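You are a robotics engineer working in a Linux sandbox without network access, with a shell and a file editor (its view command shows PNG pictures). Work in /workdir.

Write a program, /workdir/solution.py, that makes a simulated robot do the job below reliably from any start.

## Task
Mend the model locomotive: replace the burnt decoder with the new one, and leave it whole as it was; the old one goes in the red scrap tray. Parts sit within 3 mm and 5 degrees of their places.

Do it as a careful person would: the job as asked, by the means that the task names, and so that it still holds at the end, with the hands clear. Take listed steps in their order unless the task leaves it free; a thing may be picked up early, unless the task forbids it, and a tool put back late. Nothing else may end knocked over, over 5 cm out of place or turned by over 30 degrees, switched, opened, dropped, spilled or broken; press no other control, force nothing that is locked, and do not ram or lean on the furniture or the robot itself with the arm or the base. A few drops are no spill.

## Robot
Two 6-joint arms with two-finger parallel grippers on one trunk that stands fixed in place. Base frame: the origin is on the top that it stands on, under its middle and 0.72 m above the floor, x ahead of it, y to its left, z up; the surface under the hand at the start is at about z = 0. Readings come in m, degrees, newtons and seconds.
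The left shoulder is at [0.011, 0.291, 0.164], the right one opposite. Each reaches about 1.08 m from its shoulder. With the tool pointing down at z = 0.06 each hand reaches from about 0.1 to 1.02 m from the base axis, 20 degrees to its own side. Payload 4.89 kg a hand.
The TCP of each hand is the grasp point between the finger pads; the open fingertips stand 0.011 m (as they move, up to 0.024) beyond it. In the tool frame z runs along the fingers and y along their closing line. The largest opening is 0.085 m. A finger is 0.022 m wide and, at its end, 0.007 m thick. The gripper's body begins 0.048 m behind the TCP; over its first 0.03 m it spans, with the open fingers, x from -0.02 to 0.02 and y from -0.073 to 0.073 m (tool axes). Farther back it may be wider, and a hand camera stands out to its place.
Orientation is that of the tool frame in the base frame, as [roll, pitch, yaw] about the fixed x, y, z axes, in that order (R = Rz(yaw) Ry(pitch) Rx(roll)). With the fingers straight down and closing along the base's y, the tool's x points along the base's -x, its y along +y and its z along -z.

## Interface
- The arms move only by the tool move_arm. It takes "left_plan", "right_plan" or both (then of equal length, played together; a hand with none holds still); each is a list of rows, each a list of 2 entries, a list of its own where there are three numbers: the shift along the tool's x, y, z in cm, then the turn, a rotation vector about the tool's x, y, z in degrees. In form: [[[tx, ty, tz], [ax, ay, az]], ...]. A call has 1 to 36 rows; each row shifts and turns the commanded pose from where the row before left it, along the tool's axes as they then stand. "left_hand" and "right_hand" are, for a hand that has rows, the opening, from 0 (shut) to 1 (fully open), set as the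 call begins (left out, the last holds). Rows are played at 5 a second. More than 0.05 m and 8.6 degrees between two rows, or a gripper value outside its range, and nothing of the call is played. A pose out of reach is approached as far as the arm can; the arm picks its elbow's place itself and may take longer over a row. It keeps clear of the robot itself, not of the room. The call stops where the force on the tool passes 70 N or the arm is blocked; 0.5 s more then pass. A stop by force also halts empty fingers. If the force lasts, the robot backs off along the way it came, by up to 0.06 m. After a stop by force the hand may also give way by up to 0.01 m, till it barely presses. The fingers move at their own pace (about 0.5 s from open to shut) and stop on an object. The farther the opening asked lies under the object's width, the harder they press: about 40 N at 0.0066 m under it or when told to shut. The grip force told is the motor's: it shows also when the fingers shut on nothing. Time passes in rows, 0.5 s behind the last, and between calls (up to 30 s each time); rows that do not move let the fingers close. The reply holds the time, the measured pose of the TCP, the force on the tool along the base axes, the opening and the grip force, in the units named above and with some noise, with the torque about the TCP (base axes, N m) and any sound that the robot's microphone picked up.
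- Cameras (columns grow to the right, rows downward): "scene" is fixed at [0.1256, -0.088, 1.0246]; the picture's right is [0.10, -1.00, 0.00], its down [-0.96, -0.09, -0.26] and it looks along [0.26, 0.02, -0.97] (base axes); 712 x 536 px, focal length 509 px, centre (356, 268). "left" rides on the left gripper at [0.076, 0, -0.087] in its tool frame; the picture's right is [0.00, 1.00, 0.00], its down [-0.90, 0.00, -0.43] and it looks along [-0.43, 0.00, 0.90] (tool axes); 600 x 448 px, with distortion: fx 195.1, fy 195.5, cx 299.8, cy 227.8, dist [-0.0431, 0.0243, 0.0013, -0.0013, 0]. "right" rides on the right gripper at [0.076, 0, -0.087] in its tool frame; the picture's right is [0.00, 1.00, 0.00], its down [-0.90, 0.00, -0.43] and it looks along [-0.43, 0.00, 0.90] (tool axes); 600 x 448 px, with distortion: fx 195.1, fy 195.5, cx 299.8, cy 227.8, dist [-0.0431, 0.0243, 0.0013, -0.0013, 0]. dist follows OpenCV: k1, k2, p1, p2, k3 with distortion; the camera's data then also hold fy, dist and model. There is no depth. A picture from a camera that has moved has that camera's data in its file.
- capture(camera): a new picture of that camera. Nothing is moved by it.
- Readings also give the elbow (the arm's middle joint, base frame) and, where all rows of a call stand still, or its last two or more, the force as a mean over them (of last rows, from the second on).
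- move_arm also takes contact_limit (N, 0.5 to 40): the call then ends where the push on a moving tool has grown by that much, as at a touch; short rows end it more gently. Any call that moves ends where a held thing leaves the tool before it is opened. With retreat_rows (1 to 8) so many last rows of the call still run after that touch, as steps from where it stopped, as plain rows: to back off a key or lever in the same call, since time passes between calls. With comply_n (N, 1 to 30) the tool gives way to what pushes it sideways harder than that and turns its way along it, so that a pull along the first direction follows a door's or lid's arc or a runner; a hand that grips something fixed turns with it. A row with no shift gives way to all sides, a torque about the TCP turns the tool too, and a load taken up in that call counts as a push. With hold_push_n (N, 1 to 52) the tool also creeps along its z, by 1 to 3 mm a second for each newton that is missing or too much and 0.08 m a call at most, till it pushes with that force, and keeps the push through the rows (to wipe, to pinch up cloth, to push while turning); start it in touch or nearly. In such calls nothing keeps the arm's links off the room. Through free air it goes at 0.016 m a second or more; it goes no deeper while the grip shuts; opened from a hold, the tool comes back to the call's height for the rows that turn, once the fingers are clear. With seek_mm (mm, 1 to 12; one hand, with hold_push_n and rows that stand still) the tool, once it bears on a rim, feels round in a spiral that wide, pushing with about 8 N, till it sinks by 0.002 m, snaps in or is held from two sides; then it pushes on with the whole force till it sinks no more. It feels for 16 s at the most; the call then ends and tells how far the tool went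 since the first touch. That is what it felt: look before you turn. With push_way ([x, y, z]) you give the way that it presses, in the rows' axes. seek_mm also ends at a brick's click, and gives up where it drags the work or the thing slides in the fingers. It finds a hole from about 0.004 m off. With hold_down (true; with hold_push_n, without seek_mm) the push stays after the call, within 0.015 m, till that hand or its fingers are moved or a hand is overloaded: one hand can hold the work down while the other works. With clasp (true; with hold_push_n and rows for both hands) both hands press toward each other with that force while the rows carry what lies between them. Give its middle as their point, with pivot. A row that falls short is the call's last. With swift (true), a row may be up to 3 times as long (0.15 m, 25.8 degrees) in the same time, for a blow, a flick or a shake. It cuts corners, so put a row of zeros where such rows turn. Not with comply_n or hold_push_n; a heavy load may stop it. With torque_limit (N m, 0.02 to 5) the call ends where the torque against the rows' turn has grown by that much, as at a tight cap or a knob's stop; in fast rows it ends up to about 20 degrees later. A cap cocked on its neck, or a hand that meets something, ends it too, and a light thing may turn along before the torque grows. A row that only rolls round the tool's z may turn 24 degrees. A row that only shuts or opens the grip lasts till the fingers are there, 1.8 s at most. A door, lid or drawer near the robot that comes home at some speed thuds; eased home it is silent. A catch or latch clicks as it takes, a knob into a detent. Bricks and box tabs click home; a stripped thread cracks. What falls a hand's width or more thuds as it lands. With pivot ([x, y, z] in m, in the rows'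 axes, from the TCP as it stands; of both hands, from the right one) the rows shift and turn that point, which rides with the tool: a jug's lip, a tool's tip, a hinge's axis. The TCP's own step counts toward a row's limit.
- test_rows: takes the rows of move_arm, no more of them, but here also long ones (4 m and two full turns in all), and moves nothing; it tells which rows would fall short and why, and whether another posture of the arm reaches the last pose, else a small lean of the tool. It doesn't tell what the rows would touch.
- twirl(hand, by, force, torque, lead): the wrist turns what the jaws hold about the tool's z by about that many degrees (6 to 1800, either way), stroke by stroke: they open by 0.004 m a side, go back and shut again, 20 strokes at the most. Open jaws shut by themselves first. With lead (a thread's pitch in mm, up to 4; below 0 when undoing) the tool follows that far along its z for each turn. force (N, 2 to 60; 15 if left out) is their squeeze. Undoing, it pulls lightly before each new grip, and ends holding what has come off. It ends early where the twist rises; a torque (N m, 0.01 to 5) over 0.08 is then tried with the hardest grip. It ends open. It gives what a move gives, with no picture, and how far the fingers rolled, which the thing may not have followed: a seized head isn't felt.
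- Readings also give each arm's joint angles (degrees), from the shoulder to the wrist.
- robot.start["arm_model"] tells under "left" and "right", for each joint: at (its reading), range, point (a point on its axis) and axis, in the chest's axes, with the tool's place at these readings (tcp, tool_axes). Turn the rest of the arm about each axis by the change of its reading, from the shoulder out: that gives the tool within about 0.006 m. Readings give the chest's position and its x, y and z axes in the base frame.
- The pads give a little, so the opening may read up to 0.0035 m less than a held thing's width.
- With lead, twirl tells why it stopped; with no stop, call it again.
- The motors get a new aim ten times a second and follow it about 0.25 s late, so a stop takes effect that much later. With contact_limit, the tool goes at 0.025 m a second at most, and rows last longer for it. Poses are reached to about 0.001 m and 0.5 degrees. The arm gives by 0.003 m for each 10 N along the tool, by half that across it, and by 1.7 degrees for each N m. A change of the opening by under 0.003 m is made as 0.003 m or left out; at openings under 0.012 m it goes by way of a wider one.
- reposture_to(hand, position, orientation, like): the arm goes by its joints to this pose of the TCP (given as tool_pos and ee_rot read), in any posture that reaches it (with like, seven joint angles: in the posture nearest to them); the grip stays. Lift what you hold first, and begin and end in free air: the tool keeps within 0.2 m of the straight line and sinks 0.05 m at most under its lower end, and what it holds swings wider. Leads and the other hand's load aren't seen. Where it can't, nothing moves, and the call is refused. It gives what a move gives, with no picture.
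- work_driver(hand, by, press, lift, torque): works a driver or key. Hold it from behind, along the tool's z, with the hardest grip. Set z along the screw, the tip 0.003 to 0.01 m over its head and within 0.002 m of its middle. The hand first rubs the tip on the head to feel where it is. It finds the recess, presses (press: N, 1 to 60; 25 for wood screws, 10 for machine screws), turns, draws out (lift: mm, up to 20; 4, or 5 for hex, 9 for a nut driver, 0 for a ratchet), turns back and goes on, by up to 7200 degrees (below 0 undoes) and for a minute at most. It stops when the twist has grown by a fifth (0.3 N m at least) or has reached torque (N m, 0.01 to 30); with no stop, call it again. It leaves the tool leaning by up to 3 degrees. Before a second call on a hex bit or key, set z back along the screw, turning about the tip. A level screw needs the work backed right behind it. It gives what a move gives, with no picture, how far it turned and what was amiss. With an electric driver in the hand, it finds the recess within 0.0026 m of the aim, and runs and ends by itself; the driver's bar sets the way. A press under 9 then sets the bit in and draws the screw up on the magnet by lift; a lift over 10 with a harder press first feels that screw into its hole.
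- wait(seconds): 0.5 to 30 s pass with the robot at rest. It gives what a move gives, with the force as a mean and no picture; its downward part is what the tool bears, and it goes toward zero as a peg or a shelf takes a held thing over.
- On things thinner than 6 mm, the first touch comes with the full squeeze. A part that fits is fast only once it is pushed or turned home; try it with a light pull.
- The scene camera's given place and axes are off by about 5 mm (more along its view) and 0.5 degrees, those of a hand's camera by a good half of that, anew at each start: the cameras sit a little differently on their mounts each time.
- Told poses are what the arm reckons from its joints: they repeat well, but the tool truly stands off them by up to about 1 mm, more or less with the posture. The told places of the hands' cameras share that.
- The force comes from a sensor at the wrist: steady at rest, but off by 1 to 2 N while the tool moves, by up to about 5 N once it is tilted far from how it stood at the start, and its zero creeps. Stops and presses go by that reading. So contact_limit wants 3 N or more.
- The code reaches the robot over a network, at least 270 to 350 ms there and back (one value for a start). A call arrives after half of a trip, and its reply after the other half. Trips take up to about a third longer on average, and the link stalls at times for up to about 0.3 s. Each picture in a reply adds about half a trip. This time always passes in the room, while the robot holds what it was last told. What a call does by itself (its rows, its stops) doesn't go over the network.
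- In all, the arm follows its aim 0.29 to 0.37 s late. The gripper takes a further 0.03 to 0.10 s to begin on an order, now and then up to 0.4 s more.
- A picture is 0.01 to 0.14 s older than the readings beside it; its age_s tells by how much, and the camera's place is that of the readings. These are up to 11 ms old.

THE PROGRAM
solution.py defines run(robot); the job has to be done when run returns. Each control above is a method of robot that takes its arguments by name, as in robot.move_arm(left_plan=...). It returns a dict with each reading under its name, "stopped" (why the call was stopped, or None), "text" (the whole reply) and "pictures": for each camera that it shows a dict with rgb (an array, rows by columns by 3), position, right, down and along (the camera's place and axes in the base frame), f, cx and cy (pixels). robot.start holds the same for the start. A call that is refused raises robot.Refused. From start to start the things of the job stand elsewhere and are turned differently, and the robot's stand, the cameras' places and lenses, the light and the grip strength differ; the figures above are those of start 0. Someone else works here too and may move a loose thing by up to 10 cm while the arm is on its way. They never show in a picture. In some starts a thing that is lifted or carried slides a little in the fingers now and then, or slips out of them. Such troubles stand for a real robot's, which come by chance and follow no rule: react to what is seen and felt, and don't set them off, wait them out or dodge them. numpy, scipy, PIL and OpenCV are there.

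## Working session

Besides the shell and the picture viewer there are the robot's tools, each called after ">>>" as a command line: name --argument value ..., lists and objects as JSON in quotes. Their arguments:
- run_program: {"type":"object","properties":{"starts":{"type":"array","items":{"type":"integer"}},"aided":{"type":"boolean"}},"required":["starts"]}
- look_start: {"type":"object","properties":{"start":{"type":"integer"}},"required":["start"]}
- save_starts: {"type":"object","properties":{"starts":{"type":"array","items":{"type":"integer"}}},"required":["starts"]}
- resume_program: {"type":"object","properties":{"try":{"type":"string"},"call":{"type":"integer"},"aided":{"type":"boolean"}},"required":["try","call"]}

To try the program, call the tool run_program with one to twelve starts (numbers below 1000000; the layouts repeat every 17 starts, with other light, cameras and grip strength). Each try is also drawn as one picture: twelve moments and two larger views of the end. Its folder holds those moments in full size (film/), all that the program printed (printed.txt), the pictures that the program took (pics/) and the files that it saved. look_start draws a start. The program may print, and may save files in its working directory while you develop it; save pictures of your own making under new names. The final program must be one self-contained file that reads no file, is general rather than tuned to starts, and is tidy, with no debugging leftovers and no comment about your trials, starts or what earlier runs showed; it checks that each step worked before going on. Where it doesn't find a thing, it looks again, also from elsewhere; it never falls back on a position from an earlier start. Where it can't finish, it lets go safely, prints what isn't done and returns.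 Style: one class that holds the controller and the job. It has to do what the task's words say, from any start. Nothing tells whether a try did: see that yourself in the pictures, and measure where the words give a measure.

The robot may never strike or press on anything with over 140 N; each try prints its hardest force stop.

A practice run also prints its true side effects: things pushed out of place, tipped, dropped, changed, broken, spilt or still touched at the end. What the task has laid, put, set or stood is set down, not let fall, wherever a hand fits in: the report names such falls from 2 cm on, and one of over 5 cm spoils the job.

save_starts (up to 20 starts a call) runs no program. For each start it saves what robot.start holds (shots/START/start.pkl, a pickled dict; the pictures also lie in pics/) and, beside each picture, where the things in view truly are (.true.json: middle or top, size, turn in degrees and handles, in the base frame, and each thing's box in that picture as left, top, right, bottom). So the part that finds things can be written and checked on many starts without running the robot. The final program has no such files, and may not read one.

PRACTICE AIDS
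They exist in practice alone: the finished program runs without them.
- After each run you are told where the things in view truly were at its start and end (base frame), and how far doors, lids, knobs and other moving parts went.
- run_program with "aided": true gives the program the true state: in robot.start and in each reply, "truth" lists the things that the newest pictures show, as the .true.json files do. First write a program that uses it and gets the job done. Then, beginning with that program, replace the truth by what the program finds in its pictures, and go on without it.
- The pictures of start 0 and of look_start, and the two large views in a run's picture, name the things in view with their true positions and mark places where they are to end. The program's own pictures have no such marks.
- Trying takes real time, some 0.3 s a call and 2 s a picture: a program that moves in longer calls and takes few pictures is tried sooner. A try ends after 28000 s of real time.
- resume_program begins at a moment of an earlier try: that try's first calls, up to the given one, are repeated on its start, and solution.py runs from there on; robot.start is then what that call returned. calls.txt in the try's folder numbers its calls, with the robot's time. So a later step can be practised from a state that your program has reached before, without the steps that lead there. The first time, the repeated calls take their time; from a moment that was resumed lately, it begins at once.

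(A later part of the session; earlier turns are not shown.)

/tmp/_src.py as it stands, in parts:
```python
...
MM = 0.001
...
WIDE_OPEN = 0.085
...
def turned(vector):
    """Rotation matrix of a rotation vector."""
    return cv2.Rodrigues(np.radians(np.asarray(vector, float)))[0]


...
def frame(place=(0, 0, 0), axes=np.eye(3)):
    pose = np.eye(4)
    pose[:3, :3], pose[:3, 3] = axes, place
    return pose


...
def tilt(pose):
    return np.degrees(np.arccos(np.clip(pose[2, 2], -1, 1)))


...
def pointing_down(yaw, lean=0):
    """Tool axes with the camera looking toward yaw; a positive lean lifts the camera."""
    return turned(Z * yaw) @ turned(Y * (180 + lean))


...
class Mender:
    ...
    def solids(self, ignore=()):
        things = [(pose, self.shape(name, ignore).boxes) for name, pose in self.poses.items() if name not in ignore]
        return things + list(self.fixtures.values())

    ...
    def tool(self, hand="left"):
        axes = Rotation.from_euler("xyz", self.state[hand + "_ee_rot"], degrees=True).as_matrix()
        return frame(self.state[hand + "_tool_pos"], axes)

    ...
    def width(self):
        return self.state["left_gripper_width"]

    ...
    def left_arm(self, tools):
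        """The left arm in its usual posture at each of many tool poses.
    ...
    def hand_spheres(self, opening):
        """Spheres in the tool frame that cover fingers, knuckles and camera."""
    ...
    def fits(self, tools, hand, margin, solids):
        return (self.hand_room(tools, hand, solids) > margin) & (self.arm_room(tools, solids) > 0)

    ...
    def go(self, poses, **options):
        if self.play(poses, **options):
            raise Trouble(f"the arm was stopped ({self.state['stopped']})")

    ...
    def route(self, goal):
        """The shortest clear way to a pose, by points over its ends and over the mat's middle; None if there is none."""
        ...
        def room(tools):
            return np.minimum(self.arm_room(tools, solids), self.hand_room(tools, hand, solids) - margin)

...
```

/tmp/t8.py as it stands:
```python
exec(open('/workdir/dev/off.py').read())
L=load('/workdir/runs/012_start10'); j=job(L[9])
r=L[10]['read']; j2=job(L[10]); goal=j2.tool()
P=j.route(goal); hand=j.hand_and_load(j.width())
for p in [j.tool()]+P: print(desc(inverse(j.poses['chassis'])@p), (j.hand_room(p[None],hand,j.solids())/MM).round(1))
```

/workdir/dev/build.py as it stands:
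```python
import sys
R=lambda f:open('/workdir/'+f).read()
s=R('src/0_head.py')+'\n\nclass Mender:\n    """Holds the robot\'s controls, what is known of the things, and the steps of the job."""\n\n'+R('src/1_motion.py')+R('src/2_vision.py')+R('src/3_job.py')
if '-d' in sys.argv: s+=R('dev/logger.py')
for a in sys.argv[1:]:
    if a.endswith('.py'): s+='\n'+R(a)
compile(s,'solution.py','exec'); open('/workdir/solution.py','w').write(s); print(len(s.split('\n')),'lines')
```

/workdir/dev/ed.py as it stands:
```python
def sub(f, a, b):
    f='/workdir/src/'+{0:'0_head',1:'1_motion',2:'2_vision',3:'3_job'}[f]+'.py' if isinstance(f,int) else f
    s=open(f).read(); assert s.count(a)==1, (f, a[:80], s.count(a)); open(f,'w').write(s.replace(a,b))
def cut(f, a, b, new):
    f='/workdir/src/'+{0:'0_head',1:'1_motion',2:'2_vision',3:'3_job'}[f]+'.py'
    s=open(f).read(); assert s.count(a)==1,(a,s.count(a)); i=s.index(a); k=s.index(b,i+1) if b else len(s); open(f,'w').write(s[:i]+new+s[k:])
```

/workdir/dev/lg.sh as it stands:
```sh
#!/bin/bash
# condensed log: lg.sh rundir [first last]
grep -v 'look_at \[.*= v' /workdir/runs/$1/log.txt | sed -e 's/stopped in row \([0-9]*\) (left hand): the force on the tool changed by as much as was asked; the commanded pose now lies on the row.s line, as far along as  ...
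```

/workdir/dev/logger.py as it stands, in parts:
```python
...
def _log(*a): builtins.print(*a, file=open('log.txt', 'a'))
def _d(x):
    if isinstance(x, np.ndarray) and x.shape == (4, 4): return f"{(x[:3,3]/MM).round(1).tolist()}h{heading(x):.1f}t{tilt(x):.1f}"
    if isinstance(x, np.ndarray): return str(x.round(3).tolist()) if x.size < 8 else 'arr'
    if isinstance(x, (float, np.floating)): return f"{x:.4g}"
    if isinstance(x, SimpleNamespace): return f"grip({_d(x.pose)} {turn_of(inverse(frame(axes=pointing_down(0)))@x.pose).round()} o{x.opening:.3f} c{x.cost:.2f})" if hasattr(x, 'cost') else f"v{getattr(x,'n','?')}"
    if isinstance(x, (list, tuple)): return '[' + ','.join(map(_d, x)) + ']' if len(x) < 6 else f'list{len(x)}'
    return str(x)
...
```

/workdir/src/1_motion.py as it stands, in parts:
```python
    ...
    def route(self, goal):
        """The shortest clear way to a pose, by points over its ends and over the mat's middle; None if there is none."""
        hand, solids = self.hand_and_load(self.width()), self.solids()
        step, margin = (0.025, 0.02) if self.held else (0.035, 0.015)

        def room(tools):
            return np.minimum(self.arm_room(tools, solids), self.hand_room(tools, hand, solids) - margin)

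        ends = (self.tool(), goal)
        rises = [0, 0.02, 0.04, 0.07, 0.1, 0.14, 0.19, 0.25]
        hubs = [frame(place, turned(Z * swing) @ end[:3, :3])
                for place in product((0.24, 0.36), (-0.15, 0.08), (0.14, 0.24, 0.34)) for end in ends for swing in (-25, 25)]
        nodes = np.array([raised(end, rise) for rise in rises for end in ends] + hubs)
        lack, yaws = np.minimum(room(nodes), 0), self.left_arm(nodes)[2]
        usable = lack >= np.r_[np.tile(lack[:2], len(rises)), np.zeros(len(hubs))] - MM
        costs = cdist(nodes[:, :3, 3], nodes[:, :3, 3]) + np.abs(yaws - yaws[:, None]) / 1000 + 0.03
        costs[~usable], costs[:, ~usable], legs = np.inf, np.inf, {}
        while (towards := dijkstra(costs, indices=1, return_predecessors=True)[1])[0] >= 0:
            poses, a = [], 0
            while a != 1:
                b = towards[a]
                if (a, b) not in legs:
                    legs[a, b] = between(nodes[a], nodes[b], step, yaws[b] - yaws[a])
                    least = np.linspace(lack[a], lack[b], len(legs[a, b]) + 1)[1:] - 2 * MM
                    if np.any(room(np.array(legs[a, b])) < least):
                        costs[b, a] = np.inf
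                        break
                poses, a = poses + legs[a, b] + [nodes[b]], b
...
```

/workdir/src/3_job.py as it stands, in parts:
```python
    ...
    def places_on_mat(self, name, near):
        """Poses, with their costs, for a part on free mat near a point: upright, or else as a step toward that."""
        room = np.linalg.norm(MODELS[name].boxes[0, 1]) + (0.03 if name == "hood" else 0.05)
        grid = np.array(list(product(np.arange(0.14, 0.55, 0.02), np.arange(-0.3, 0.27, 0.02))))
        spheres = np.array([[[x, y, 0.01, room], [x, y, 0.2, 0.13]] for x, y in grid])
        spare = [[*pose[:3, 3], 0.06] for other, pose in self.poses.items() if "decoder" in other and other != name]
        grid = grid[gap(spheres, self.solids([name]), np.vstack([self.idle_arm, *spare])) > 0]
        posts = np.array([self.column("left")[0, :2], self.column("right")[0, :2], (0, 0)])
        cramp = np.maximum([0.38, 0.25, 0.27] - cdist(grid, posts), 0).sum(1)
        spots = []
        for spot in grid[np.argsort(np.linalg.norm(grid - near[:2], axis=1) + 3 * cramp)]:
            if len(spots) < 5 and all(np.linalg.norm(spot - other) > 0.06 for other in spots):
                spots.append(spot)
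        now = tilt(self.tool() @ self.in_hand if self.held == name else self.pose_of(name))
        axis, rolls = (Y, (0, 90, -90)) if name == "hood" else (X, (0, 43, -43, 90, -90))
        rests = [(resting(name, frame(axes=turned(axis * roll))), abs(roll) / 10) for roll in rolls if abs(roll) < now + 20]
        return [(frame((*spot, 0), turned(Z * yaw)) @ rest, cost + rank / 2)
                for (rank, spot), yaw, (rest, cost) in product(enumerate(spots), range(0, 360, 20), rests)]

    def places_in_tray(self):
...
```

```bash
cd /workdir && cat > /tmp/e1.py <<'EOF'
exec(open('/workdir/dev/ed.py').read())
cut(1,'        lack, yaws = np.minimum','        while (towards','''        lack, yaws = np.minimum(room(nodes), 0), self.left_arm(nodes)[2]
        usable = lack >= np.r_[np.tile(lack[:2], len(rises)), np.zeros(len(hubs))] - MM
        stack = np.r_[np.tile([-1, -2], len(rises)), np.arange(len(hubs))]
        costs = cdist(nodes[:, :3, 3], nodes[:, :3, 3]) + np.abs(yaws - yaws[:, None]) / 1000 + 0.03
        costs -= 60 * (stack != stack[:, None]) * (lack + lack[:, None])
        costs[~usable], costs[:, ~usable], legs = np.inf, np.inf, {}
''')
sub(1,'''        """The shortest clear way to a pose, by points over its ends and over the mat's middle; None if there is none."""
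''','''        """A short clear way to a pose, by points over its ends and over the mat's middle; None if there is none.

        Where an end lacks the wanted margin, the way goes straight up or down there.
        """
''')
sub(3,'''        return [(frame((*spot, 0), turned(Z * yaw)) @ rest, cost + rank / 2)
                for (rank, spot), yaw, (rest, cost) in product(enumerate(spots), range(0, 360, 20), rests)]
''','''        places = [(frame((*spot, 0), turned(Z * yaw)) @ rest, cost + rank / 2)
                  for (rank, spot), yaw, (rest, cost) in product(enumerate(spots), range(0, 360, 20), rests)]
        retakes = np.array([pose @ frame(Z * 0.016, pointing_down(error)) for pose, _ in places for error in (-15, 15)])
        is_handy = self.fits(retakes.reshape(-1, 4, 4), self.hand_spheres(0.052), 0.005, self.solids([name]))
        return [place for place, handy in zip(places, is_handy.reshape(-1, 2).all(1)) if handy or tilt(place[0]) > 1]
''')
EOF
python3 /tmp/e1.py; python3 /tmp/t8.py; cat dev/plantest.py
```

```text
[23.9, 0.5, 115.8] h-179.8 t179.9 [1.7]
[23.9, 0.5, 135.8] h-179.8 t179.9 [1.8]
[23.9, 0.5, 135.8] h-179.8 t179.9 [1.8]
[23.9, 0.5, 152.5] h-179.8 t179.9 [13.1]
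[23.9, 0.5, 169.1] h-179.8 t179.9 [29.7]
[23.9, 0.5, 185.8] h-179.8 t179.9 [40.]
[23.9, 0.5, 185.8] h-179.8 t179.9 [40.]
[1.4, -3.4, 183.6] h-179.0 t179.9 [40.]
[-21.2, -7.2, 181.3] h-178.2 t179.9 [40.]
[-43.8, -11.0, 179.1] h-177.5 t179.9 [39.5]
[-66.3, -14.9, 176.8] h-176.7 t179.9 [37.3]
[-88.9, -18.7, 174.6] h-175.9 t179.9 [35.]
[-111.5, -22.5, 172.4] h-175.1 t179.8 [32.8]
[-134.0, -26.3, 170.1] h-174.3 t179.8 [31.2]
[-156.6, -30.2, 167.9] h-173.6 t179.8 [40.]
[-179.2, -34.0, 165.6] h-172.8 t179.8 [40.]
[-201.7, -37.8, 163.4] h-172.0 t179.8 [40.]
[-201.7, -37.8, 163.4] h-172.0 t179.8 [40.]
[-201.7, -37.8, 138.4] h-172.0 t179.8 [40.]
[-201.7, -37.8, 113.4] h-172.0 t179.8 [40.]
[-201.7, -37.8, 88.4] h-172.0 t179.8 [40.]
[-201.7, -37.8, 63.4] h-172.0 t179.8 [35.8]
[-201.7, -37.8, 63.4] h-172.0 t179.8 [35.8]
exec(open('/workdir/dev/off.py').read())
np.set_printoptions(suppress=True,precision=3,linewidth=200)
for r in ('10','5','2'):
    L=load('/workdir/runs/010_start'+r); err=[]
    for e in L:
        j=job(e); P,_,T=j.chain('left',j.joints()); S,lim,yaw=j.left_arm(j.tool()[None])
        err.append((np.linalg.norm(S[0,15,:3]-P[3]),np.linalg.norm(S[0,29,:3]-P[4]),np.linalg.norm(S[0,34,:3]-P[5]),abs(yaw[0]-(j.joints()[6]-j.joints()[0])),-lim[0]))
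    print(r,np.max(err,0))
L=load('/workdir/runs/010_start10'); j=job(L[23]); j.state=L[22]['read']; j.poses['new decoder']=frame((0.257,-0.338,0.012),turned(Z*-23.5))
t0=time.time(); g=j.best_grip('new decoder'); print(g and desc(g.pose),time.time()-t0)
t0=time.time(); g=j.best_grip('new decoder',j.places_on_mat('new decoder',j.poses['new decoder'][:3,3])); print(g and desc(g.pose),time.time()-t0)
L=load('/workdir/runs/010_start2'); j=job(L[50]); G=j.seat('hood')@frame((0.0015,0,0.075))@inverse(j.in_hand); t0=time.time(); R=j.route(G); print(len(R),time.time()-t0,[desc(a) for a,b in zip(R,R[1:]) if np.allclose(a,b)])
for r,k in (('5',23),('2',23),('11',23),('3',23)):
    L=load('/workdir/runs/010_start'+r); j=job(L[k]); j.state=L[k-1]['read']; n='new decoder'
    t0=time.time(); g=j.best_grip(n); print(r,g and desc(g.pose),time.time()-t0)
    t0=time.time(); pl=j.places_on_mat(n,j.poses[n][:3,3]); g=j.best_grip(n,pl); P=j.rank_places(n,g.pose,g.width,pl,j.poses[n]@g.pose)[0]; print('  ',g and desc(j.poses[n]@g.pose),g.opening,g.cost,desc(P[0]),desc(P[0]@g.pose),time.time()-t0)
```

```bash
cd /workdir && python3 dev/plantest.py | tail -10 | cut -c1-200; cat > dev/drop.py <<'EOF'
# dev patch: lets parts fall during carries, to exercise the recovery
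_travel = Mender.travel
def _dropping(self, goal):
    if not hasattr(self, 'rng'):
        self.rng = np.random.default_rng(int(abs(self.robot.start['pictures']['left']['rgb'].sum())) % 100000); self.dropped = set()
    key = (self.held, 'new decoder' in self.fitted)
    if self.held and key not in self.dropped:
        self.dropped.add(key)
        poses = self.route(goal)
        k = int(self.rng.uniform(0.05, 0.9) * len(poses))
        self.go(poses[:k + 1])
        _log('      DROP', self.held, _d(self.tool() @ self.in_hand))
        still = [[[0, 0, 0], [0, 0, 0]]] * 3
        self.robot.move_arm(left_plan=still, left_hand=float((self.width() + 0.008) / WIDE_OPEN))
        self.state = self.robot.move_arm(left_plan=still, left_hand=0.0)
        self.go([self.tool()])
    _travel(self, goal)
Mender.travel = _dropping
EOF
python3 dev/build.py -d dev/drop.py
```

```text
[0.0, 3.0, 17.2] h-90.0 t170.0 1.3653326034545898
21 0.11962246894836426 ['[281.9, 251.9, 133.7] h78.4 t179.7', '[226.6, -81.1, 175.3] h89.2 t179.8', '[226.6, -81.1, 155.3] h89.2 t179.8']
5 None 0.1169123649597168
   [118.7, -276.5, 30.3] h154.4 t172.2 0.0376 7.744960797040605 [180.0, -160.0, 11.2] h120.0 t43.0 [168.7, -166.5, 28.5] h-150.0 t143.0 3.747220993041992
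2 None 0.10303759574890137
   [153.5, -310.2, 40.7] h39.5 t166.9 0.0416 1.5519666957457907 [360.0, 180.0, 12.0] h-60.0 t0.0 [363.6, 182.1, 35.5] h30.0 t170.0 2.4058549404144287
11 None 0.051473379135131836
   [275.6, -302.0, 31.1] h-86.0 t173.2 0.0416 4.523774385710879 [360.0, -200.0, 12.0] h160.0 t0.0 [362.9, -192.1, 32.4] h-110.0 t130.0 2.650571823120117
3 None 0.07177972793579102
   [319.7, -265.4, 28.3] h-99.7 t166.7 0.0296 0.8672219529651685 [200.0, -200.0, 12.0] h80.0 t0.0 [201.0, -194.6, 27.0] h-100.0 t160.0 1.4812631607055664
1289 lines
```

>>> run_program --starts '[5,1,7,14]' --aided true

```text
start 5: the program ran to its end; ended at 1955 s after 975 calls; force stops 2, the hardest at 70 N; side effects: none; picture: runs/013_start5/film.png
truly, at the start (base frame, m): locomotive chassis middle [0.169, 0.039, 0.056], turned -98.0 degrees; new decoder middle [0.114, -0.274, 0.009], turned 64.0 degrees; engine hood middle [0.165, 0.015, 0.077], turned -98.0 degrees; loco scrap top [0.186, -0.288, 0.004], turned -91.0 degrees; locomotive leaflet middle [0.364, -0.127, 0.133], turned -87.0 degrees; red scrap tray middle [0.186, -0.288, 0.013], turned -91.0 degrees
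truly, at the end (base frame, m): locomotive chassis middle [0.168, 0.039, 0.056], turned -98.0 degrees; new decoder middle [0.181, -0.159, 0.009], turned 120.0 degrees; engine hood middle [0.36, 0.239, 0.025], turned -100.0 degrees; burnt decoder middle [0.187, -0.288, 0.013], turned -89.0 degrees; loco scrap top [0.186, -0.288, 0.004], turned -91.0 degrees; locomotive leaflet middle [0.364, -0.127, 0.133], turned -87.0 degrees; red scrap tray middle [0.186, -0.288, 0.013], turned -91.0 degrees
Stopped, as the new decoder could not be taken the right way up. Not done: fitting the new decoder, putting the hood back, checking the scrap tray.

start 1: the program ran to its end; ended at 411 s after 193 calls; force stops 0; side effects: none; picture: runs/013_start1/film.png
truly, at the start (base frame, m): locomotive chassis middle [0.22, -0.087, 0.056], turned -95.0 degrees; new decoder middle [0.313, -0.236, 0.009], turned -165.0 degrees; engine hood middle [0.218, -0.111, 0.077], turned -95.0 degrees; loco scrap top [0.4, -0.258, 0.004], turned -91.0 degrees; locomotive leaflet middle [0.559, -0.114, 0.133], turned -90.0 degrees; red scrap tray middle [0.4, -0.258, 0.013], turned -91.0 degrees; decoder holder middle [0.285, -0.299, 0.006], turned -83.0 degrees
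truly, at the end (base frame, m): locomotive chassis middle [0.22, -0.087, 0.056], turned -95.0 degrees; new decoder middle [0.282, -0.109, 0.009], turned -60.0 degrees; engine hood middle [0.357, -0.042, 0.049], turned -158.0 degrees; burnt decoder middle [0.399, -0.239, 0.019], turned -92.0 degrees; loco scrap top [0.4, -0.258, 0.004], turned -91.0 degrees; locomotive leaflet middle [0.559, -0.114, 0.133], turned -90.0 degrees; red scrap tray middle [0.4, -0.258, 0.013], turned -91.0 degrees; decoder holder middle [0.285, -0.299, 0.006], turned -83.0 degrees
Stopped, as the fingers find no room round the new decoder. Not done: fitting the new decoder, putting the hood back, checking the scrap tray.

start 7: the program ran to its end; ended at 135 s after 63 calls; force stops 0; side effects: none; picture: runs/013_start7/film.png
truly, at the start (base frame, m): locomotive chassis middle [0.24, 0.024, 0.056], turned -121.0 degrees; new decoder middle [0.23, -0.254, 0.015], turned -72.0 degrees; engine hood middle [0.228, 0.004, 0.077], turned -121.0 degrees; loco scrap top [0.385, -0.342, 0.004], turned -99.0 degrees; locomotive leaflet middle [0.555, -0.104, 0.133], turned -91.0 degrees; red scrap tray middle [0.385, -0.342, 0.013], turned -99.0 degrees
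truly, at the end (base frame, m): locomotive chassis middle [0.24, 0.024, 0.056], turned -121.0 degrees; new decoder middle [0.23, -0.254, 0.015], turned -72.0 degrees; engine hood middle [0.316, -0.105, 0.023], turned -164.0 degrees; burnt decoder middle [0.216, -0.016, 0.064], turned -121.0 degrees; loco scrap top [0.385, -0.342, 0.004], turned -99.0 degrees; locomotive leaflet middle [0.555, -0.104, 0.133], turned -91.0 degrees; decoder holder middle [0.23, -0.254, 0.006], turned -72.0 degrees
Stopped, as the fingers find no room round the hood. Not done: taking the hood off, scrapping the old decoder, fitting the new decoder, putting the hood back, checking the scrap tray.

start 14: the program ran to its end; ended at 489 s after 226 calls; force stops 0; side effects: none; picture: runs/013_start14/film.png
truly, at the start (base frame, m): locomotive chassis middle [0.214, -0.022, 0.056], turned -38.0 degrees; new decoder middle [0.271, -0.231, 0.011], turned 161.0 degrees; engine hood middle [0.233, -0.037, 0.077], turned -38.0 degrees; loco scrap top [0.429, -0.17, 0.004], turned -72.0 degrees; locomotive leaflet middle [0.62, -0.034, 0.133], turned -89.0 degrees; red scrap tray middle [0.429, -0.17, 0.013], turned -72.0 degrees
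truly, at the end (base frame, m): locomotive chassis middle [0.214, -0.022, 0.056], turned -38.0 degrees; new decoder middle [0.221, -0.178, 0.009], turned 140.0 degrees; engine hood middle [0.279, 0.101, 0.025], turned -40.0 degrees; burnt decoder middle [0.432, -0.171, 0.013], turned -43.0 degrees; loco scrap top [0.429, -0.17, 0.004], turned -72.0 degrees; red scrap tray middle [0.429, -0.17, 0.013], turned -72.0 degrees; decoder holder middle [0.318, -0.241, 0.006], turned -87.0 degrees; locomotive leaflet middle [0.62, -0.034, 0.133], turned -89.0 degrees
Stopped, as the new decoder is no longer where it was. Not done: fitting the new decoder, putting the hood back, checking the scrap tray.
```

```bash
cd /workdir; for s in 7 1; do echo == $s; dev/lg.sh 013_start$s | grep -v 'settle\|> examine\|> let_go\|touch r' | awk '/DROP/{p=1} p' | cut -c1-165 | head -$([ $s = 7 ] && echo 22 || echo 95); done
```

```text
== 7
      DROP hood [272.3,55.6,169.2]h-121.1t0.3
 !! set_down list80: RuntimeError the hood slipped out of the fingers
69.0 #34 > back_off 
      TRUTH moved engine hood [0.272,0.057,0.136] -121.0 -> [0.272,0.058,0.171] -121.0 0
71.0 #35 > take_hood_off 
  look_at [0.272,0.056,0.019] 0.16 hood [] = None [272.3,56.9,213.9]h58.8t179.6
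  71.0 #35 > search hood
   look_at [0.272,0.056,0.015] 0.2225 hood = None [272.3,56.9,213.9]h58.8t179.6
   look_at [0.272,0.056,0.05] 0.205 hood = None [272.3,56.9,213.9]h58.8t179.6
      TRUTH moved engine hood [0.272,0.058,0.171] -121.0 -> [0.261,0.035,0.16] -121.0 10
   rec hood [v10] = True [270.4,25.4,48.3]h-104.7t103.9 TRUE [0.261,0.035,0.16] -121.0 10
      TRUTH moved engine hood [0.261,0.035,0.16] -121.0 -> [0.258,0.013,0.165] -136.0 5
  rec hood [v11] = True [262.2,-4.2,62.2]h-155.4t119.5 TRUE [0.258,0.013,0.165] -136.0 5
 best_grip hood = None 
 best_grip hood list260 = grip([10.3,-0.0,-15.9]h180.0t80.0 [-138.   -0. -116.] o0.052 c10.72)  (11.3s)
 75.7 #40 > pick hood grip([10.3,-0.0,-15.9]h180.0t80.0 [-138.   -0. -116.] o0.052 c10.72)
      TRUTH moved engine hood [0.258,0.013,0.165] -136.0 -> [0.291,-0.005,0.09] 167.0 18
      TRUTH moved engine hood [0.291,-0.005,0.09] 167.0 -> [0.316,-0.105,0.023] -164.0 148
  !! confirm hood v12: RuntimeError the hood is no longer where it was
94.6 #43 > back_off 
97.2 #44 > take_hood_off 
   rec holder [v13] = False [229.0,-251.9,0.0]h-73.5t0.0
== 1
      DROP hood [257.8,-90.5,161.5]h-96.7t0.1
 !! set_down list81: RuntimeError the hood slipped out of the fingers
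70.6 #34 > back_off 
72.7 #35 > take_hood_off 
  rec hood [v10] = True [406.1,-76.8,13.7]h-172.7t84.9 TRUE [0.418,-0.104,0.02] -74.0 90
 best_grip hood = None 
 best_grip hood list262 = grip([-7.6,-24.4,-0.0]h50.0t90.0 [45. 98. 98.] o0.051 c13.21)  (2.5s)
 74.9 #38 > pick hood grip([-7.6,-24.4,-0.0]h50.0t90.0 [45. 98. 98.] o0.051 c13.21)
  !! confirm hood v11: RuntimeError the hood is no longer where it was
85.4 #41 > back_off 
88.0 #42 > take_hood_off 
  rec hood [v12] = True [422.0,-101.8,19.3]h105.5t89.8 TRUE [0.418,-0.104,0.02] -74.0 90
 best_grip hood = None 
 best_grip hood list262 = grip([20.0,-16.8,0.0]h-130.0t90.0 [-84.  39. -39.] o0.051 c13.83)  (4.0s)
 90.0 #45 > pick hood grip([20.0,-16.8,0.0]h-130.0t90.0 [-84.  39. -39.] o0.051 c13.83)
  confirm hood v13 = None [421.5,-101.2,19.3]h105.5t89.8 TRUE [0.418,-0.104,0.02] -74.0 90
 pick hood grip([20.0,-16.8,0.0]h-130.0t90.0 [-84.  39. -39.] o0.051 c13.83) = None [-0.05  0.07 25.94] TRUE [0.418,-0.105,0.055] -74.0 90
 115.9 #55 > set_down list260
  check_load v15 = True [ 0.38  0.17 25.88] [ 83.1 -40.7  41. ] world [421.6,-101.9,54.8]h105.5t89.9 TRUE [0.418,-0.105,0.055] -74.0 90
  check_load v16 = True [ 2.32  0.13 26.49] [ 82.9 -41.3  41.3] world [360.9,-40.5,83.1]h-67.3t90.0 TRUE [0.356,-0.041,0.083] -69.0 90
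  feel_down [364.9,-53.2,71.8]h-70.0t143.0 0.015 = 0.001256 
      TRUTH moved engine hood [0.355,-0.041,0.05] -68.0 -> [0.357,-0.043,0.049] -178.0 90
  rec hood [v17] = True [354.1,-45.1,46.7]h29.1t88.4 TRUE [0.357,-0.043,0.049] -178.0 90
135.8 #64 > scrap_old_decoder 
  rec chassis [v18] = True [220.6,-85.5,0.0]h-95.4t0.0 TRUE [0.22,-0.087,0.056] -95.0 0
 best_grip old = grip([-0.0,0.0,18.1]h180.0t180.0 [0. 0. 0.] o0.030 c0.25) 
 139.5 #67 > pick old grip([-0.0,0.0,18.1]h180.0t180.0 [0. 0. 0.] o0.030 c0.25)
  confirm chassis v19 = None [219.1,-86.1,0.0]h-95.2t0.0 TRUE [0.22,-0.087,0.056] -95.0 0
      #74 158.4 {} ['heard: pop'] [0.2141,-0.1335,0.0971] [-0.1,-0.1,-0.7] 0.0181
 pick old grip([-0.0,0.0,18.1]h180.0t180.0 [0. 0. 0.] o0.030 c0.25) = None [ 0.14  0.01 18.2 ] TRUE [0.215,-0.134,0.099] -95.0 0
  rec tray [v21] = True [399.2,-258.3,0.0]h-91.5t0.0 TRUE [0.4,-0.258,0.013] -91.0 0
 163.7 #77 > set_down list216 tray
  check_load v22 = True [ 0.2  -0.18 17.29] [ 0.2 -0.7 -0.1] world [401.1,-268.3,112.8]h-95.3t10.7 TRUE [0.402,-0.27,0.109] -95.0 10
      DROP old [400.5,-262.5,71.9]h-92.5t3.4
 !! set_down list216 tray: RuntimeError the old slipped out of the fingers
171.7 #83 > back_off 
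173.7 #84 > scrap_old_decoder 
  rec old [v23] = True [398.4,-242.4,8.1]h118.6t75.8 TRUE [0.399,-0.239,0.019] -92.0 90
  rec old [v23,v24] = True [398.6,-235.3,17.8]h17.4t89.4 TRUE [0.399,-0.239,0.019] -92.0 90
 rec tray [v23,v24] = True [400.8,-256.6,0.0]h-90.5t0.0 TRUE [0.4,-0.258,0.013] -91.0 0
180.1 #88 > fit_new_decoder 
  rec new [v25] = True [311.9,-234.4,10.5]h-164.9t1.8 TRUE [0.313,-0.236,0.009] -165.0 0
  rec new [v25,v26] = True [312.0,-234.9,11.4]h-165.2t2.0 TRUE [0.313,-0.236,0.009] -165.0 0
  rec new [v25,v26,v27] = True [311.9,-234.8,11.3]h-165.2t1.0 TRUE [0.313,-0.236,0.009] -165.0 0 (1.0s)
 read_label [v25,v26,v27] = 1.361 
 best_grip new = None 
 best_grip new list79 = grip([-0.0,-0.0,15.3]h-90.0t180.0 [ -0.   0. -90.] o0.042 c0.34)  (1.4s)
 195.9 #95 > pick new grip([-0.0,-0.0,15.3]h-90.0t180.0 [ -0.   0. -90.] o0.042 c0.34)
  confirm new v28 = None [312.0,-235.2,11.3]h-165.1t1.0 TRUE [0.313,-0.236,0.009] -165.0 0
 pick new grip([-0.0,-0.0,15.3]h-90.0t180.0 [ -0.   0. -90.] o0.042 c0.34) = None [-0.68  0.46 14.97] TRUE [0.313,-0.236,0.044] -166.0 2
 218.1 #105 > set_down list79
  check_load v30 = True [-1.35  0.35 15.47] [ 1.5  1.7 89.6] world [312.7,-236.0,46.0]h-164.9t1.3 TRUE [0.313,-0.236,0.044] -166.0 2
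      DROP new [328.5,-63.4,135.0]h-161.9t0.8
      #109 224.6 {'left_hand': 0.44705882352941173} ['heard: thud'] [0.3276,-0.062,0.1502] [0.1,-0.8,0.4] 0.0388
 !! set_down list79: RuntimeError the new slipped out of the fingers
227.8 #111 > back_off 
229.9 #112 > fit_new_decoder 
  rec new [v31] = True [291.6,-92.3,34.8]h-95.2t60.0 TRUE [0.288,-0.1,0.009] -51.0 90
  rec new [v31,v32] = True [284.7,-100.6,9.1]h-50.6t96.6 TRUE [0.288,-0.1,0.009] -51.0 90
  rec new [v31,v32,v33] = True [284.3,-100.9,8.8]h-50.9t91.3 TRUE [0.288,-0.1,0.009] -51.0 90
 read_label [v31,v32,v33] = 0 
 best_grip new list439 = grip([9.1,25.1,0.0]h160.0t90.0 [89. 16. 16.] o0.024 c11.82)  (3.3s)
 242.0 #119 > pick new grip([9.1,25.1,0.0]h160.0t90.0 [89. 16. 16.] o0.024 c11.82)
  confirm new v34 = None [284.8,-101.2,8.8]h-51.0t91.3 TRUE [0.288,-0.1,0.009] -51.0 90
      TRUTH moved new [0.288,-0.1,0.009] -51.0 -> [0.285,-0.101,0.009] -51.0 88
 !! pick new grip([9.1,25.1,0.0]h160.0t90.0 [89. 16. 16.] o0.024 c11.82): RuntimeError the fingers did not shut on the new
266.0 #128 > back_off 
268.0 #129 > fit_new_decoder 
  rec new [v36] = True [283.4,-103.3,6.7]h-55.4t96.0 TRUE [0.285,-0.102,0.009] -51.0 90
  rec new [v36,v37] = True [281.5,-102.5,8.1]h-50.9t91.2 TRUE [0.285,-0.102,0.009] -51.0 90
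  rec new [v36,v37,v38] = True [281.1,-102.6,8.2]h-50.9t87.4 TRUE [0.285,-0.102,0.009] -51.0 90
 read_label [v36,v37,v38] = 0 
 best_grip new list439 = grip([9.1,25.1,0.0]h160.0t90.0 [89. 16. 16.] o0.024 c11.82)  (2.9s)
 279.3 #136 > pick new grip([9.1,25.1,0.0]h160.0t90.0 [89. 16. 16.] o0.024 c11.82)
  confirm new v39 = None [281.7,-103.1,8.2]h-50.9t87.4 TRUE [0.285,-0.102,0.009] -51.0 90
 !! pick new grip([9.1,25.1,0.0]h160.0t90.0 [89. 16. 16.] o0.024 c11.82): RuntimeError the fingers did not shut on the new
300.4 #144 > back_off 
302.4 #145 > fit_new_decoder 
  rec new [v41] = True [279.0,-107.4,9.2]h18.4t74.3 TRUE [0.284,-0.104,0.009] -54.0 90
  rec new [v41,v42] = False [279.0,-107.4,9.2]h18.4t74.3 TRUE [0.284,-0.104,0.009] -54.0 90
  rec new [v42] = True [282.3,-103.5,9.7]h-97.9t67.2 TRUE [0.284,-0.104,0.009] -54.0 90
  rec new [v42,v43] = True [279.9,-104.7,8.1]h-53.5t90.7 TRUE [0.284,-0.104,0.009] -54.0 90
  rec new [v42,v43,v44] = True [280.0,-104.9,8.0]h-53.7t90.6 TRUE [0.284,-0.104,0.009] -54.0 90
 read_label [v42,v43,v44] = 0 
 best_grip new list439 = grip([18.5,22.1,0.0]h140.0t90.0 [86. 31. 31.] o0.024 c14.08)  (2.8s)
 318.8 #154 > pick new grip([18.5,22.1,0.0]h140.0t90.0 [86. 31. 31.] o0.024 c14.08)
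  confirm new v45 = None [280.6,-105.2,8.0]h-53.7t90.6 TRUE [0.284,-0.104,0.009] -54.0 90
 !! pick new grip([18.5,22.1,0.0]h140.0t90.0 [86. 31. 31.] o0.024 c14.08): RuntimeError the fingers did not shut on the new
337.7 #162 > back_off 
339.7 #163 > fit_new_decoder 
  rec new [v47] = True [282.4,-107.4,5.4]h-71.6t76.5 TRUE [0.283,-0.107,0.009] -57.0 90
  rec new [v47,v48] = True [279.3,-107.4,7.8]h-56.5t89.8 TRUE [0.283,-0.107,0.009] -57.0 90
  rec new [v47,v48,v49] = True [279.2,-107.3,8.0]h-56.7t89.1 TRUE [0.283,-0.107,0.009] -57.0 90
 read_label [v47,v48,v49] = 0 
 best_grip new list439 = grip([18.5,22.1,0.0]h140.0t90.0 [86. 31. 31.] o0.024 c14.05)  (2.4s)
```

```bash
cd /workdir && for s in 14; do echo == $s; dev/lg.sh 013_start$s | grep -v 'settle\|> examine\|> let_go\|touch r\|check_load\|^ *pick' | awk '/DROP/{p=1} p' | cut -c1-150 | head -120; done
```

```text
== 14
      DROP hood [266.7,60.9,139.2]h-39.3t0.1
      #32 65.1 {'left_hand': 0.5647058823529412} ['heard: thud'] [0.2655,0.0614,0.149] [-0.3,-0.3,0.4] 0.0488
 !! set_down list82: RuntimeError the hood slipped out of the fingers
68.0 #34 > back_off 
69.9 #35 > take_hood_off 
  rec hood [v10] = True [264.9,62.0,18.4]h-40.3t0.2 TRUE [0.265,0.063,0.025] -40.0 0
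 best_grip hood = grip([-0.0,0.0,9.7]h180.0t180.0 [0. 0. 0.] o0.052 c0.00) 
 71.7 #38 > pick hood grip([-0.0,0.0,9.7]h180.0t180.0 [0. 0. 0.] o0.052 c0.00)
  confirm hood v11 = None [265.7,61.3,18.4]h-40.3t0.2 TRUE [0.265,0.062,0.025] -40.0 0
82.2 #42 > back_off 
84.1 #43 > take_hood_off 
  rec hood [v12] = True [265.5,61.1,18.9]h-40.4t0.7 TRUE [0.265,0.062,0.025] -40.0 0
 best_grip hood = grip([-0.0,0.0,9.7]h180.0t180.0 [0. 0. 0.] o0.052 c0.00) 
 86.3 #46 > pick hood grip([-0.0,0.0,9.7]h180.0t180.0 [0. 0. 0.] o0.052 c0.00)
  confirm hood v13 = None [265.3,61.0,18.9]h-40.3t0.7 TRUE [0.265,0.062,0.025] -40.0 0
 103.2 #55 > set_down list81
  feel_down [280.2,100.3,30.2]h139.9t178.4 0.015 = -0.000134 
  rec hood [v17] = True [279.2,100.5,18.9]h-40.1t0.4 TRUE [0.279,0.101,0.025] -40.0 0
118.5 #64 > scrap_old_decoder 
  rec chassis [v18] = True [213.2,-21.9,0.0]h-38.7t0.0 TRUE [0.214,-0.022,0.056] -38.0 0
 best_grip old = grip([-0.0,0.0,18.1]h180.0t180.0 [0. 0. 0.] o0.030 c0.25) 
 121.5 #67 > pick old grip([-0.0,0.0,18.1]h180.0t180.0 [0. 0. 0.] o0.030 c0.25)
  confirm chassis v19 = None [214.8,-22.7,0.0]h-38.8t0.0 TRUE [0.214,-0.022,0.056] -38.0 0
      #75 135.2 {'left_hand': 0.0} ['heard: pop'] [0.2515,-0.0517,0.0855] [0.2,0.5,0.2] 0.018
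  rec tray [v21] = True [429.1,-171.1,0.0]h105.6t0.0 TRUE [0.429,-0.17,0.013] -72.0 0
 142.7 #79 > set_down list216 tray
      DROP old [431.7,-171.5,70.4]h-42.3t3.1
 !! set_down list216 tray: RuntimeError the old slipped out of the fingers
150.2 #85 > back_off 
152.2 #86 > scrap_old_decoder 
  rec old [v23] = True [432.5,-171.5,15.3]h-44.6t0.4 TRUE [0.432,-0.171,0.013] -43.0 0
  rec old [v23,v24] = True [432.5,-171.4,15.5]h-43.5t1.4 TRUE [0.432,-0.171,0.013] -43.0 0
 rec tray [v23,v24] = True [429.0,-170.0,0.0]h107.2t0.0 TRUE [0.429,-0.17,0.013] -72.0 0
158.4 #90 > fit_new_decoder 
   rec holder [v25] = False [317.8,-240.5,0.0]h-87.2t0.0
  rec new [v25] = True [269.4,-231.8,12.2]h-19.1t32.9 TRUE [0.271,-0.231,0.011] 161.0 34
  rec new [v25,v26] = True [269.6,-231.4,13.2]h-18.8t33.9 TRUE [0.271,-0.231,0.011] 161.0 34
  rec new [v25,v26,v27] = True [269.5,-231.3,13.1]h-18.5t33.9 TRUE [0.271,-0.231,0.011] 161.0 34 (1.0s)
 read_label [v25,v26,v27] = 0.3606 
 best_grip new = grip([-0.0,0.0,20.3]h180.0t180.0 [0. 0. 0.] o0.030 c1.22) 
 171.1 #97 > pick new grip([-0.0,0.0,20.3]h180.0t180.0 [0. 0. 0.] o0.030 c1.22)
  confirm new v28 = None [269.2,-230.8,13.1]h161.1t33.9 TRUE [0.271,-0.231,0.011] 161.0 34
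 191.1 #107 > press_home new 0.02 0
      DROP new [250.8,-82.2,96.1]h-67.7t6.3
 !! press_home new 0.02 0: RuntimeError the new slipped out of the fingers
200.9 #112 > back_off 
202.8 #113 > fit_new_decoder 
  look_at [0.251,-0.082,0.013] 0.125 new [] = None [251.1,-83.6,151.7]h112.4t173.5
  202.8 #113 > search new
   look_at [0.251,-0.082,0.015] 0.2225 new = None [251.1,-83.6,151.7]h112.4t173.5
   rec new [v31] = True [220.3,-69.1,13.9]h-28.5t83.5 TRUE [0.221,-0.051,0.061] 139.0 180
  rec new [v32] = True [233.4,-63.4,12.2]h49.5t20.1 TRUE [0.221,-0.051,0.061] 139.0 180
  look_at [0.233,-0.063,0.012] 0.125 new [v32] = None [225.6,-108.7,75.2]h97.0t175.0
  207.5 #117 > search new
   look_at [0.233,-0.063,0.015] 0.2225 new = None [225.6,-108.7,75.2]h97.0t175.0
   rec new [v33] = True [217.1,-71.4,21.4]h-24.3t76.3 TRUE [0.221,-0.051,0.061] 139.0 180
  rec new [v34] = True [227.5,-55.8,23.7]h49.2t0.7 TRUE [0.221,-0.051,0.061] 139.0 180
  look_at [0.228,-0.056,0.024] 0.125 new [v34] = None [211.8,-116.9,52.8]h82.4t175.0
  213.0 #121 > search new
   look_at [0.228,-0.056,0.015] 0.2225 new = None [211.8,-116.9,52.8]h82.4t175.0
   rec new [v35] = True [218.5,-64.9,35.0]h-39.6t175.3 TRUE [0.221,-0.051,0.061] 139.0 180
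  rec new [v36] = True [215.9,-54.6,36.7]h-37.2t20.3 TRUE [0.221,-0.051,0.061] 139.0 180
  look_at [0.216,-0.055,0.037] 0.125 new [v36] = None [201.7,-106.1,66.1]h67.2t174.9
  218.9 #125 > search new
   look_at [0.216,-0.055,0.015] 0.2225 new = None [201.7,-106.1,66.1]h67.2t174.9
   rec new [v37] = True [218.9,-59.3,44.1]h-42.0t177.2 TRUE [0.221,-0.051,0.061] 139.0 180
 !! examine new 3: RuntimeError the new could not be measured
221.9 #127 > back_off 
224.6 #128 > fit_new_decoder 
  rec new [v38] = True [221.7,-51.5,56.8]h-39.7t176.9 TRUE [0.221,-0.051,0.061] 139.0 180
  rec new [v38,v39] = True [220.9,-51.5,57.8]h-41.5t177.9 TRUE [0.221,-0.051,0.061] 139.0 180
  rec new [v38,v39,v40] = True [220.9,-51.6,57.7]h-41.3t178.1 TRUE [0.221,-0.051,0.061] 139.0 180
 read_label [v38,v39,v40] = 0 
 best_grip new list441 = grip([0.0,16.6,-20.6]h90.0t50.0 [ 98.  98. -45.] o0.042 c14.32)  (6.2s)
 239.3 #135 > pick new grip([0.0,16.6,-20.6]h90.0t50.0 [ 98.  98. -45.] o0.042 c14.32)
  confirm new v41 = None [221.2,-51.1,57.7]h-41.3t178.1 TRUE [0.221,-0.051,0.061] 139.0 180
 268.3 #145 > set_down list441
  feel_down [231.1,-166.2,26.8]h-129.8t145.6 0.015 = 0.001381 
  rec new [v45] = True [221.1,-178.9,9.3]h-39.2t65.2 TRUE [0.221,-0.178,0.009] 140.0 90
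  rec new [v45,v46] = True [219.6,-181.2,8.9]h-40.8t89.0 TRUE [0.221,-0.178,0.009] 140.0 90
  rec new [v45,v46,v47] = True [219.5,-181.2,8.8]h-39.9t87.9 TRUE [0.221,-0.178,0.009] 140.0 90
 read_label [v45,v46,v47] = 0 
 best_grip new list440 = grip([0.0,18.8,10.9]h-90.0t120.0 [ 47.  47. -81.] o0.042 c4.30)  (11.7s)
 294.9 #159 > pick new grip([0.0,18.8,10.9]h-90.0t120.0 [ 47.  47. -81.] o0.042 c4.30)
  confirm new v48 = None [219.4,-181.4,8.8]h-40.0t87.9 TRUE [0.221,-0.178,0.009] 140.0 90
 !! pick new grip([0.0,18.8,10.9]h-90.0t120.0 [ 47.  47. -81.] o0.042 c4.30): RuntimeError the new is no longer where it was
323.3 #166 > back_off 
325.7 #167 > fit_new_decoder 
  rec new [v50] = True [222.8,-176.1,4.5]h-31.8t61.4 TRUE [0.221,-0.178,0.009] 140.0 90
  rec new [v50,v51] = True [219.8,-181.1,8.2]h-40.3t89.7 TRUE [0.221,-0.178,0.009] 140.0 90
  rec new [v50,v51,v52] = True [219.6,-181.2,8.7]h-40.1t88.2 TRUE [0.221,-0.178,0.009] 140.0 90
 read_label [v50,v51,v52] = 0 
 best_grip new list440 = grip([0.0,18.8,10.9]h-90.0t120.0 [ 47.  47. -81.] o0.042 c4.32)  (8.6s)
 336.8 #174 > pick new grip([0.0,18.8,10.9]h-90.0t120.0 [ 47.  47. -81.] o0.042 c4.32)
  confirm new v53 = None [219.6,-181.2,8.7]h-40.4t88.2 TRUE [0.221,-0.178,0.009] 140.0 90
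 !! pick new grip([0.0,18.8,10.9]h-90.0t120.0 [ 47.  47. -81.] o0.042 c4.32): RuntimeError the new is no longer where it was
360.5 #180 > back_off 
362.9 #181 > fit_new_decoder 
  rec new [v55] = True [221.5,-177.8,10.4]h-69.0t62.1 TRUE [0.221,-0.178,0.009] 140.0 90
  rec new [v55,v56] = True [219.9,-181.2,8.5]h-40.2t89.6 TRUE [0.221,-0.178,0.009] 140.0 90
  rec new [v55,v56,v57] = True [219.7,-181.3,8.8]h-40.1t88.0 TRUE [0.221,-0.178,0.009] 140.0 90
 read_label [v55,v56,v57] = 0 
 best_grip new list440 = grip([0.0,18.8,10.9]h-90.0t120.0 [ 47.  47. -81.] o0.042 c4.31)  (11.5s)
 374.2 #188 > pick new grip([0.0,18.8,10.9]h-90.0t120.0 [ 47.  47. -81.] o0.042 c4.31)
  confirm new v58 = None [219.6,-181.2,8.8]h-40.1t88.0 TRUE [0.221,-0.178,0.009] 140.0 90
 !! pick new grip([0.0,18.8,10.9]h-90.0t120.0 [ 47.  47. -81.] o0.042 c4.31): RuntimeError the new is no longer where it was
402.3 #195 > back_off 
404.7 #196 > fit_new_decoder 
  rec new [v60] = True [222.2,-176.8,7.6]h-67.7t60.9 TRUE [0.221,-0.178,0.009] 140.0 90
  rec new [v60,v61] = True [219.6,-181.2,8.4]h-40.2t88.5 TRUE [0.221,-0.178,0.009] 140.0 90
  rec new [v60,v61,v62] = True [219.7,-181.3,8.6]h-40.1t88.9 TRUE [0.221,-0.178,0.009] 140.0 90
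 read_label [v60,v61,v62] = 0 
 best_grip new list440 = grip([0.0,18.8,10.9]h-90.0t120.0 [ 47.  47. -81.] o0.042 c4.34)  (10.4s)
 416.0 #203 > pick new grip([0.0,18.8,10.9]h-90.0t120.0 [ 47.  47. -81.] o0.042 c4.34)
  rec holder [v63] = False [318.1,-241.9,0.0]h-87.2t0.0
  confirm new v63 = None [219.8,-180.8,8.6]h-40.4t88.9 TRUE [0.221,-0.178,0.009] 140.0 90
 !! pick new grip([0.0,18.8,10.9]h-90.0t120.0 [ 47.  47. -81.] o0.042 c4.34): RuntimeError the new is no longer where it was
443.1 #210 > back_off 
445.5 #211 > fit_new_decoder 
  rec new [v65] = True [222.0,-176.7,8.6]h-35.7t60.9 TRUE [0.221,-0.178,0.009] 140.0 90
```

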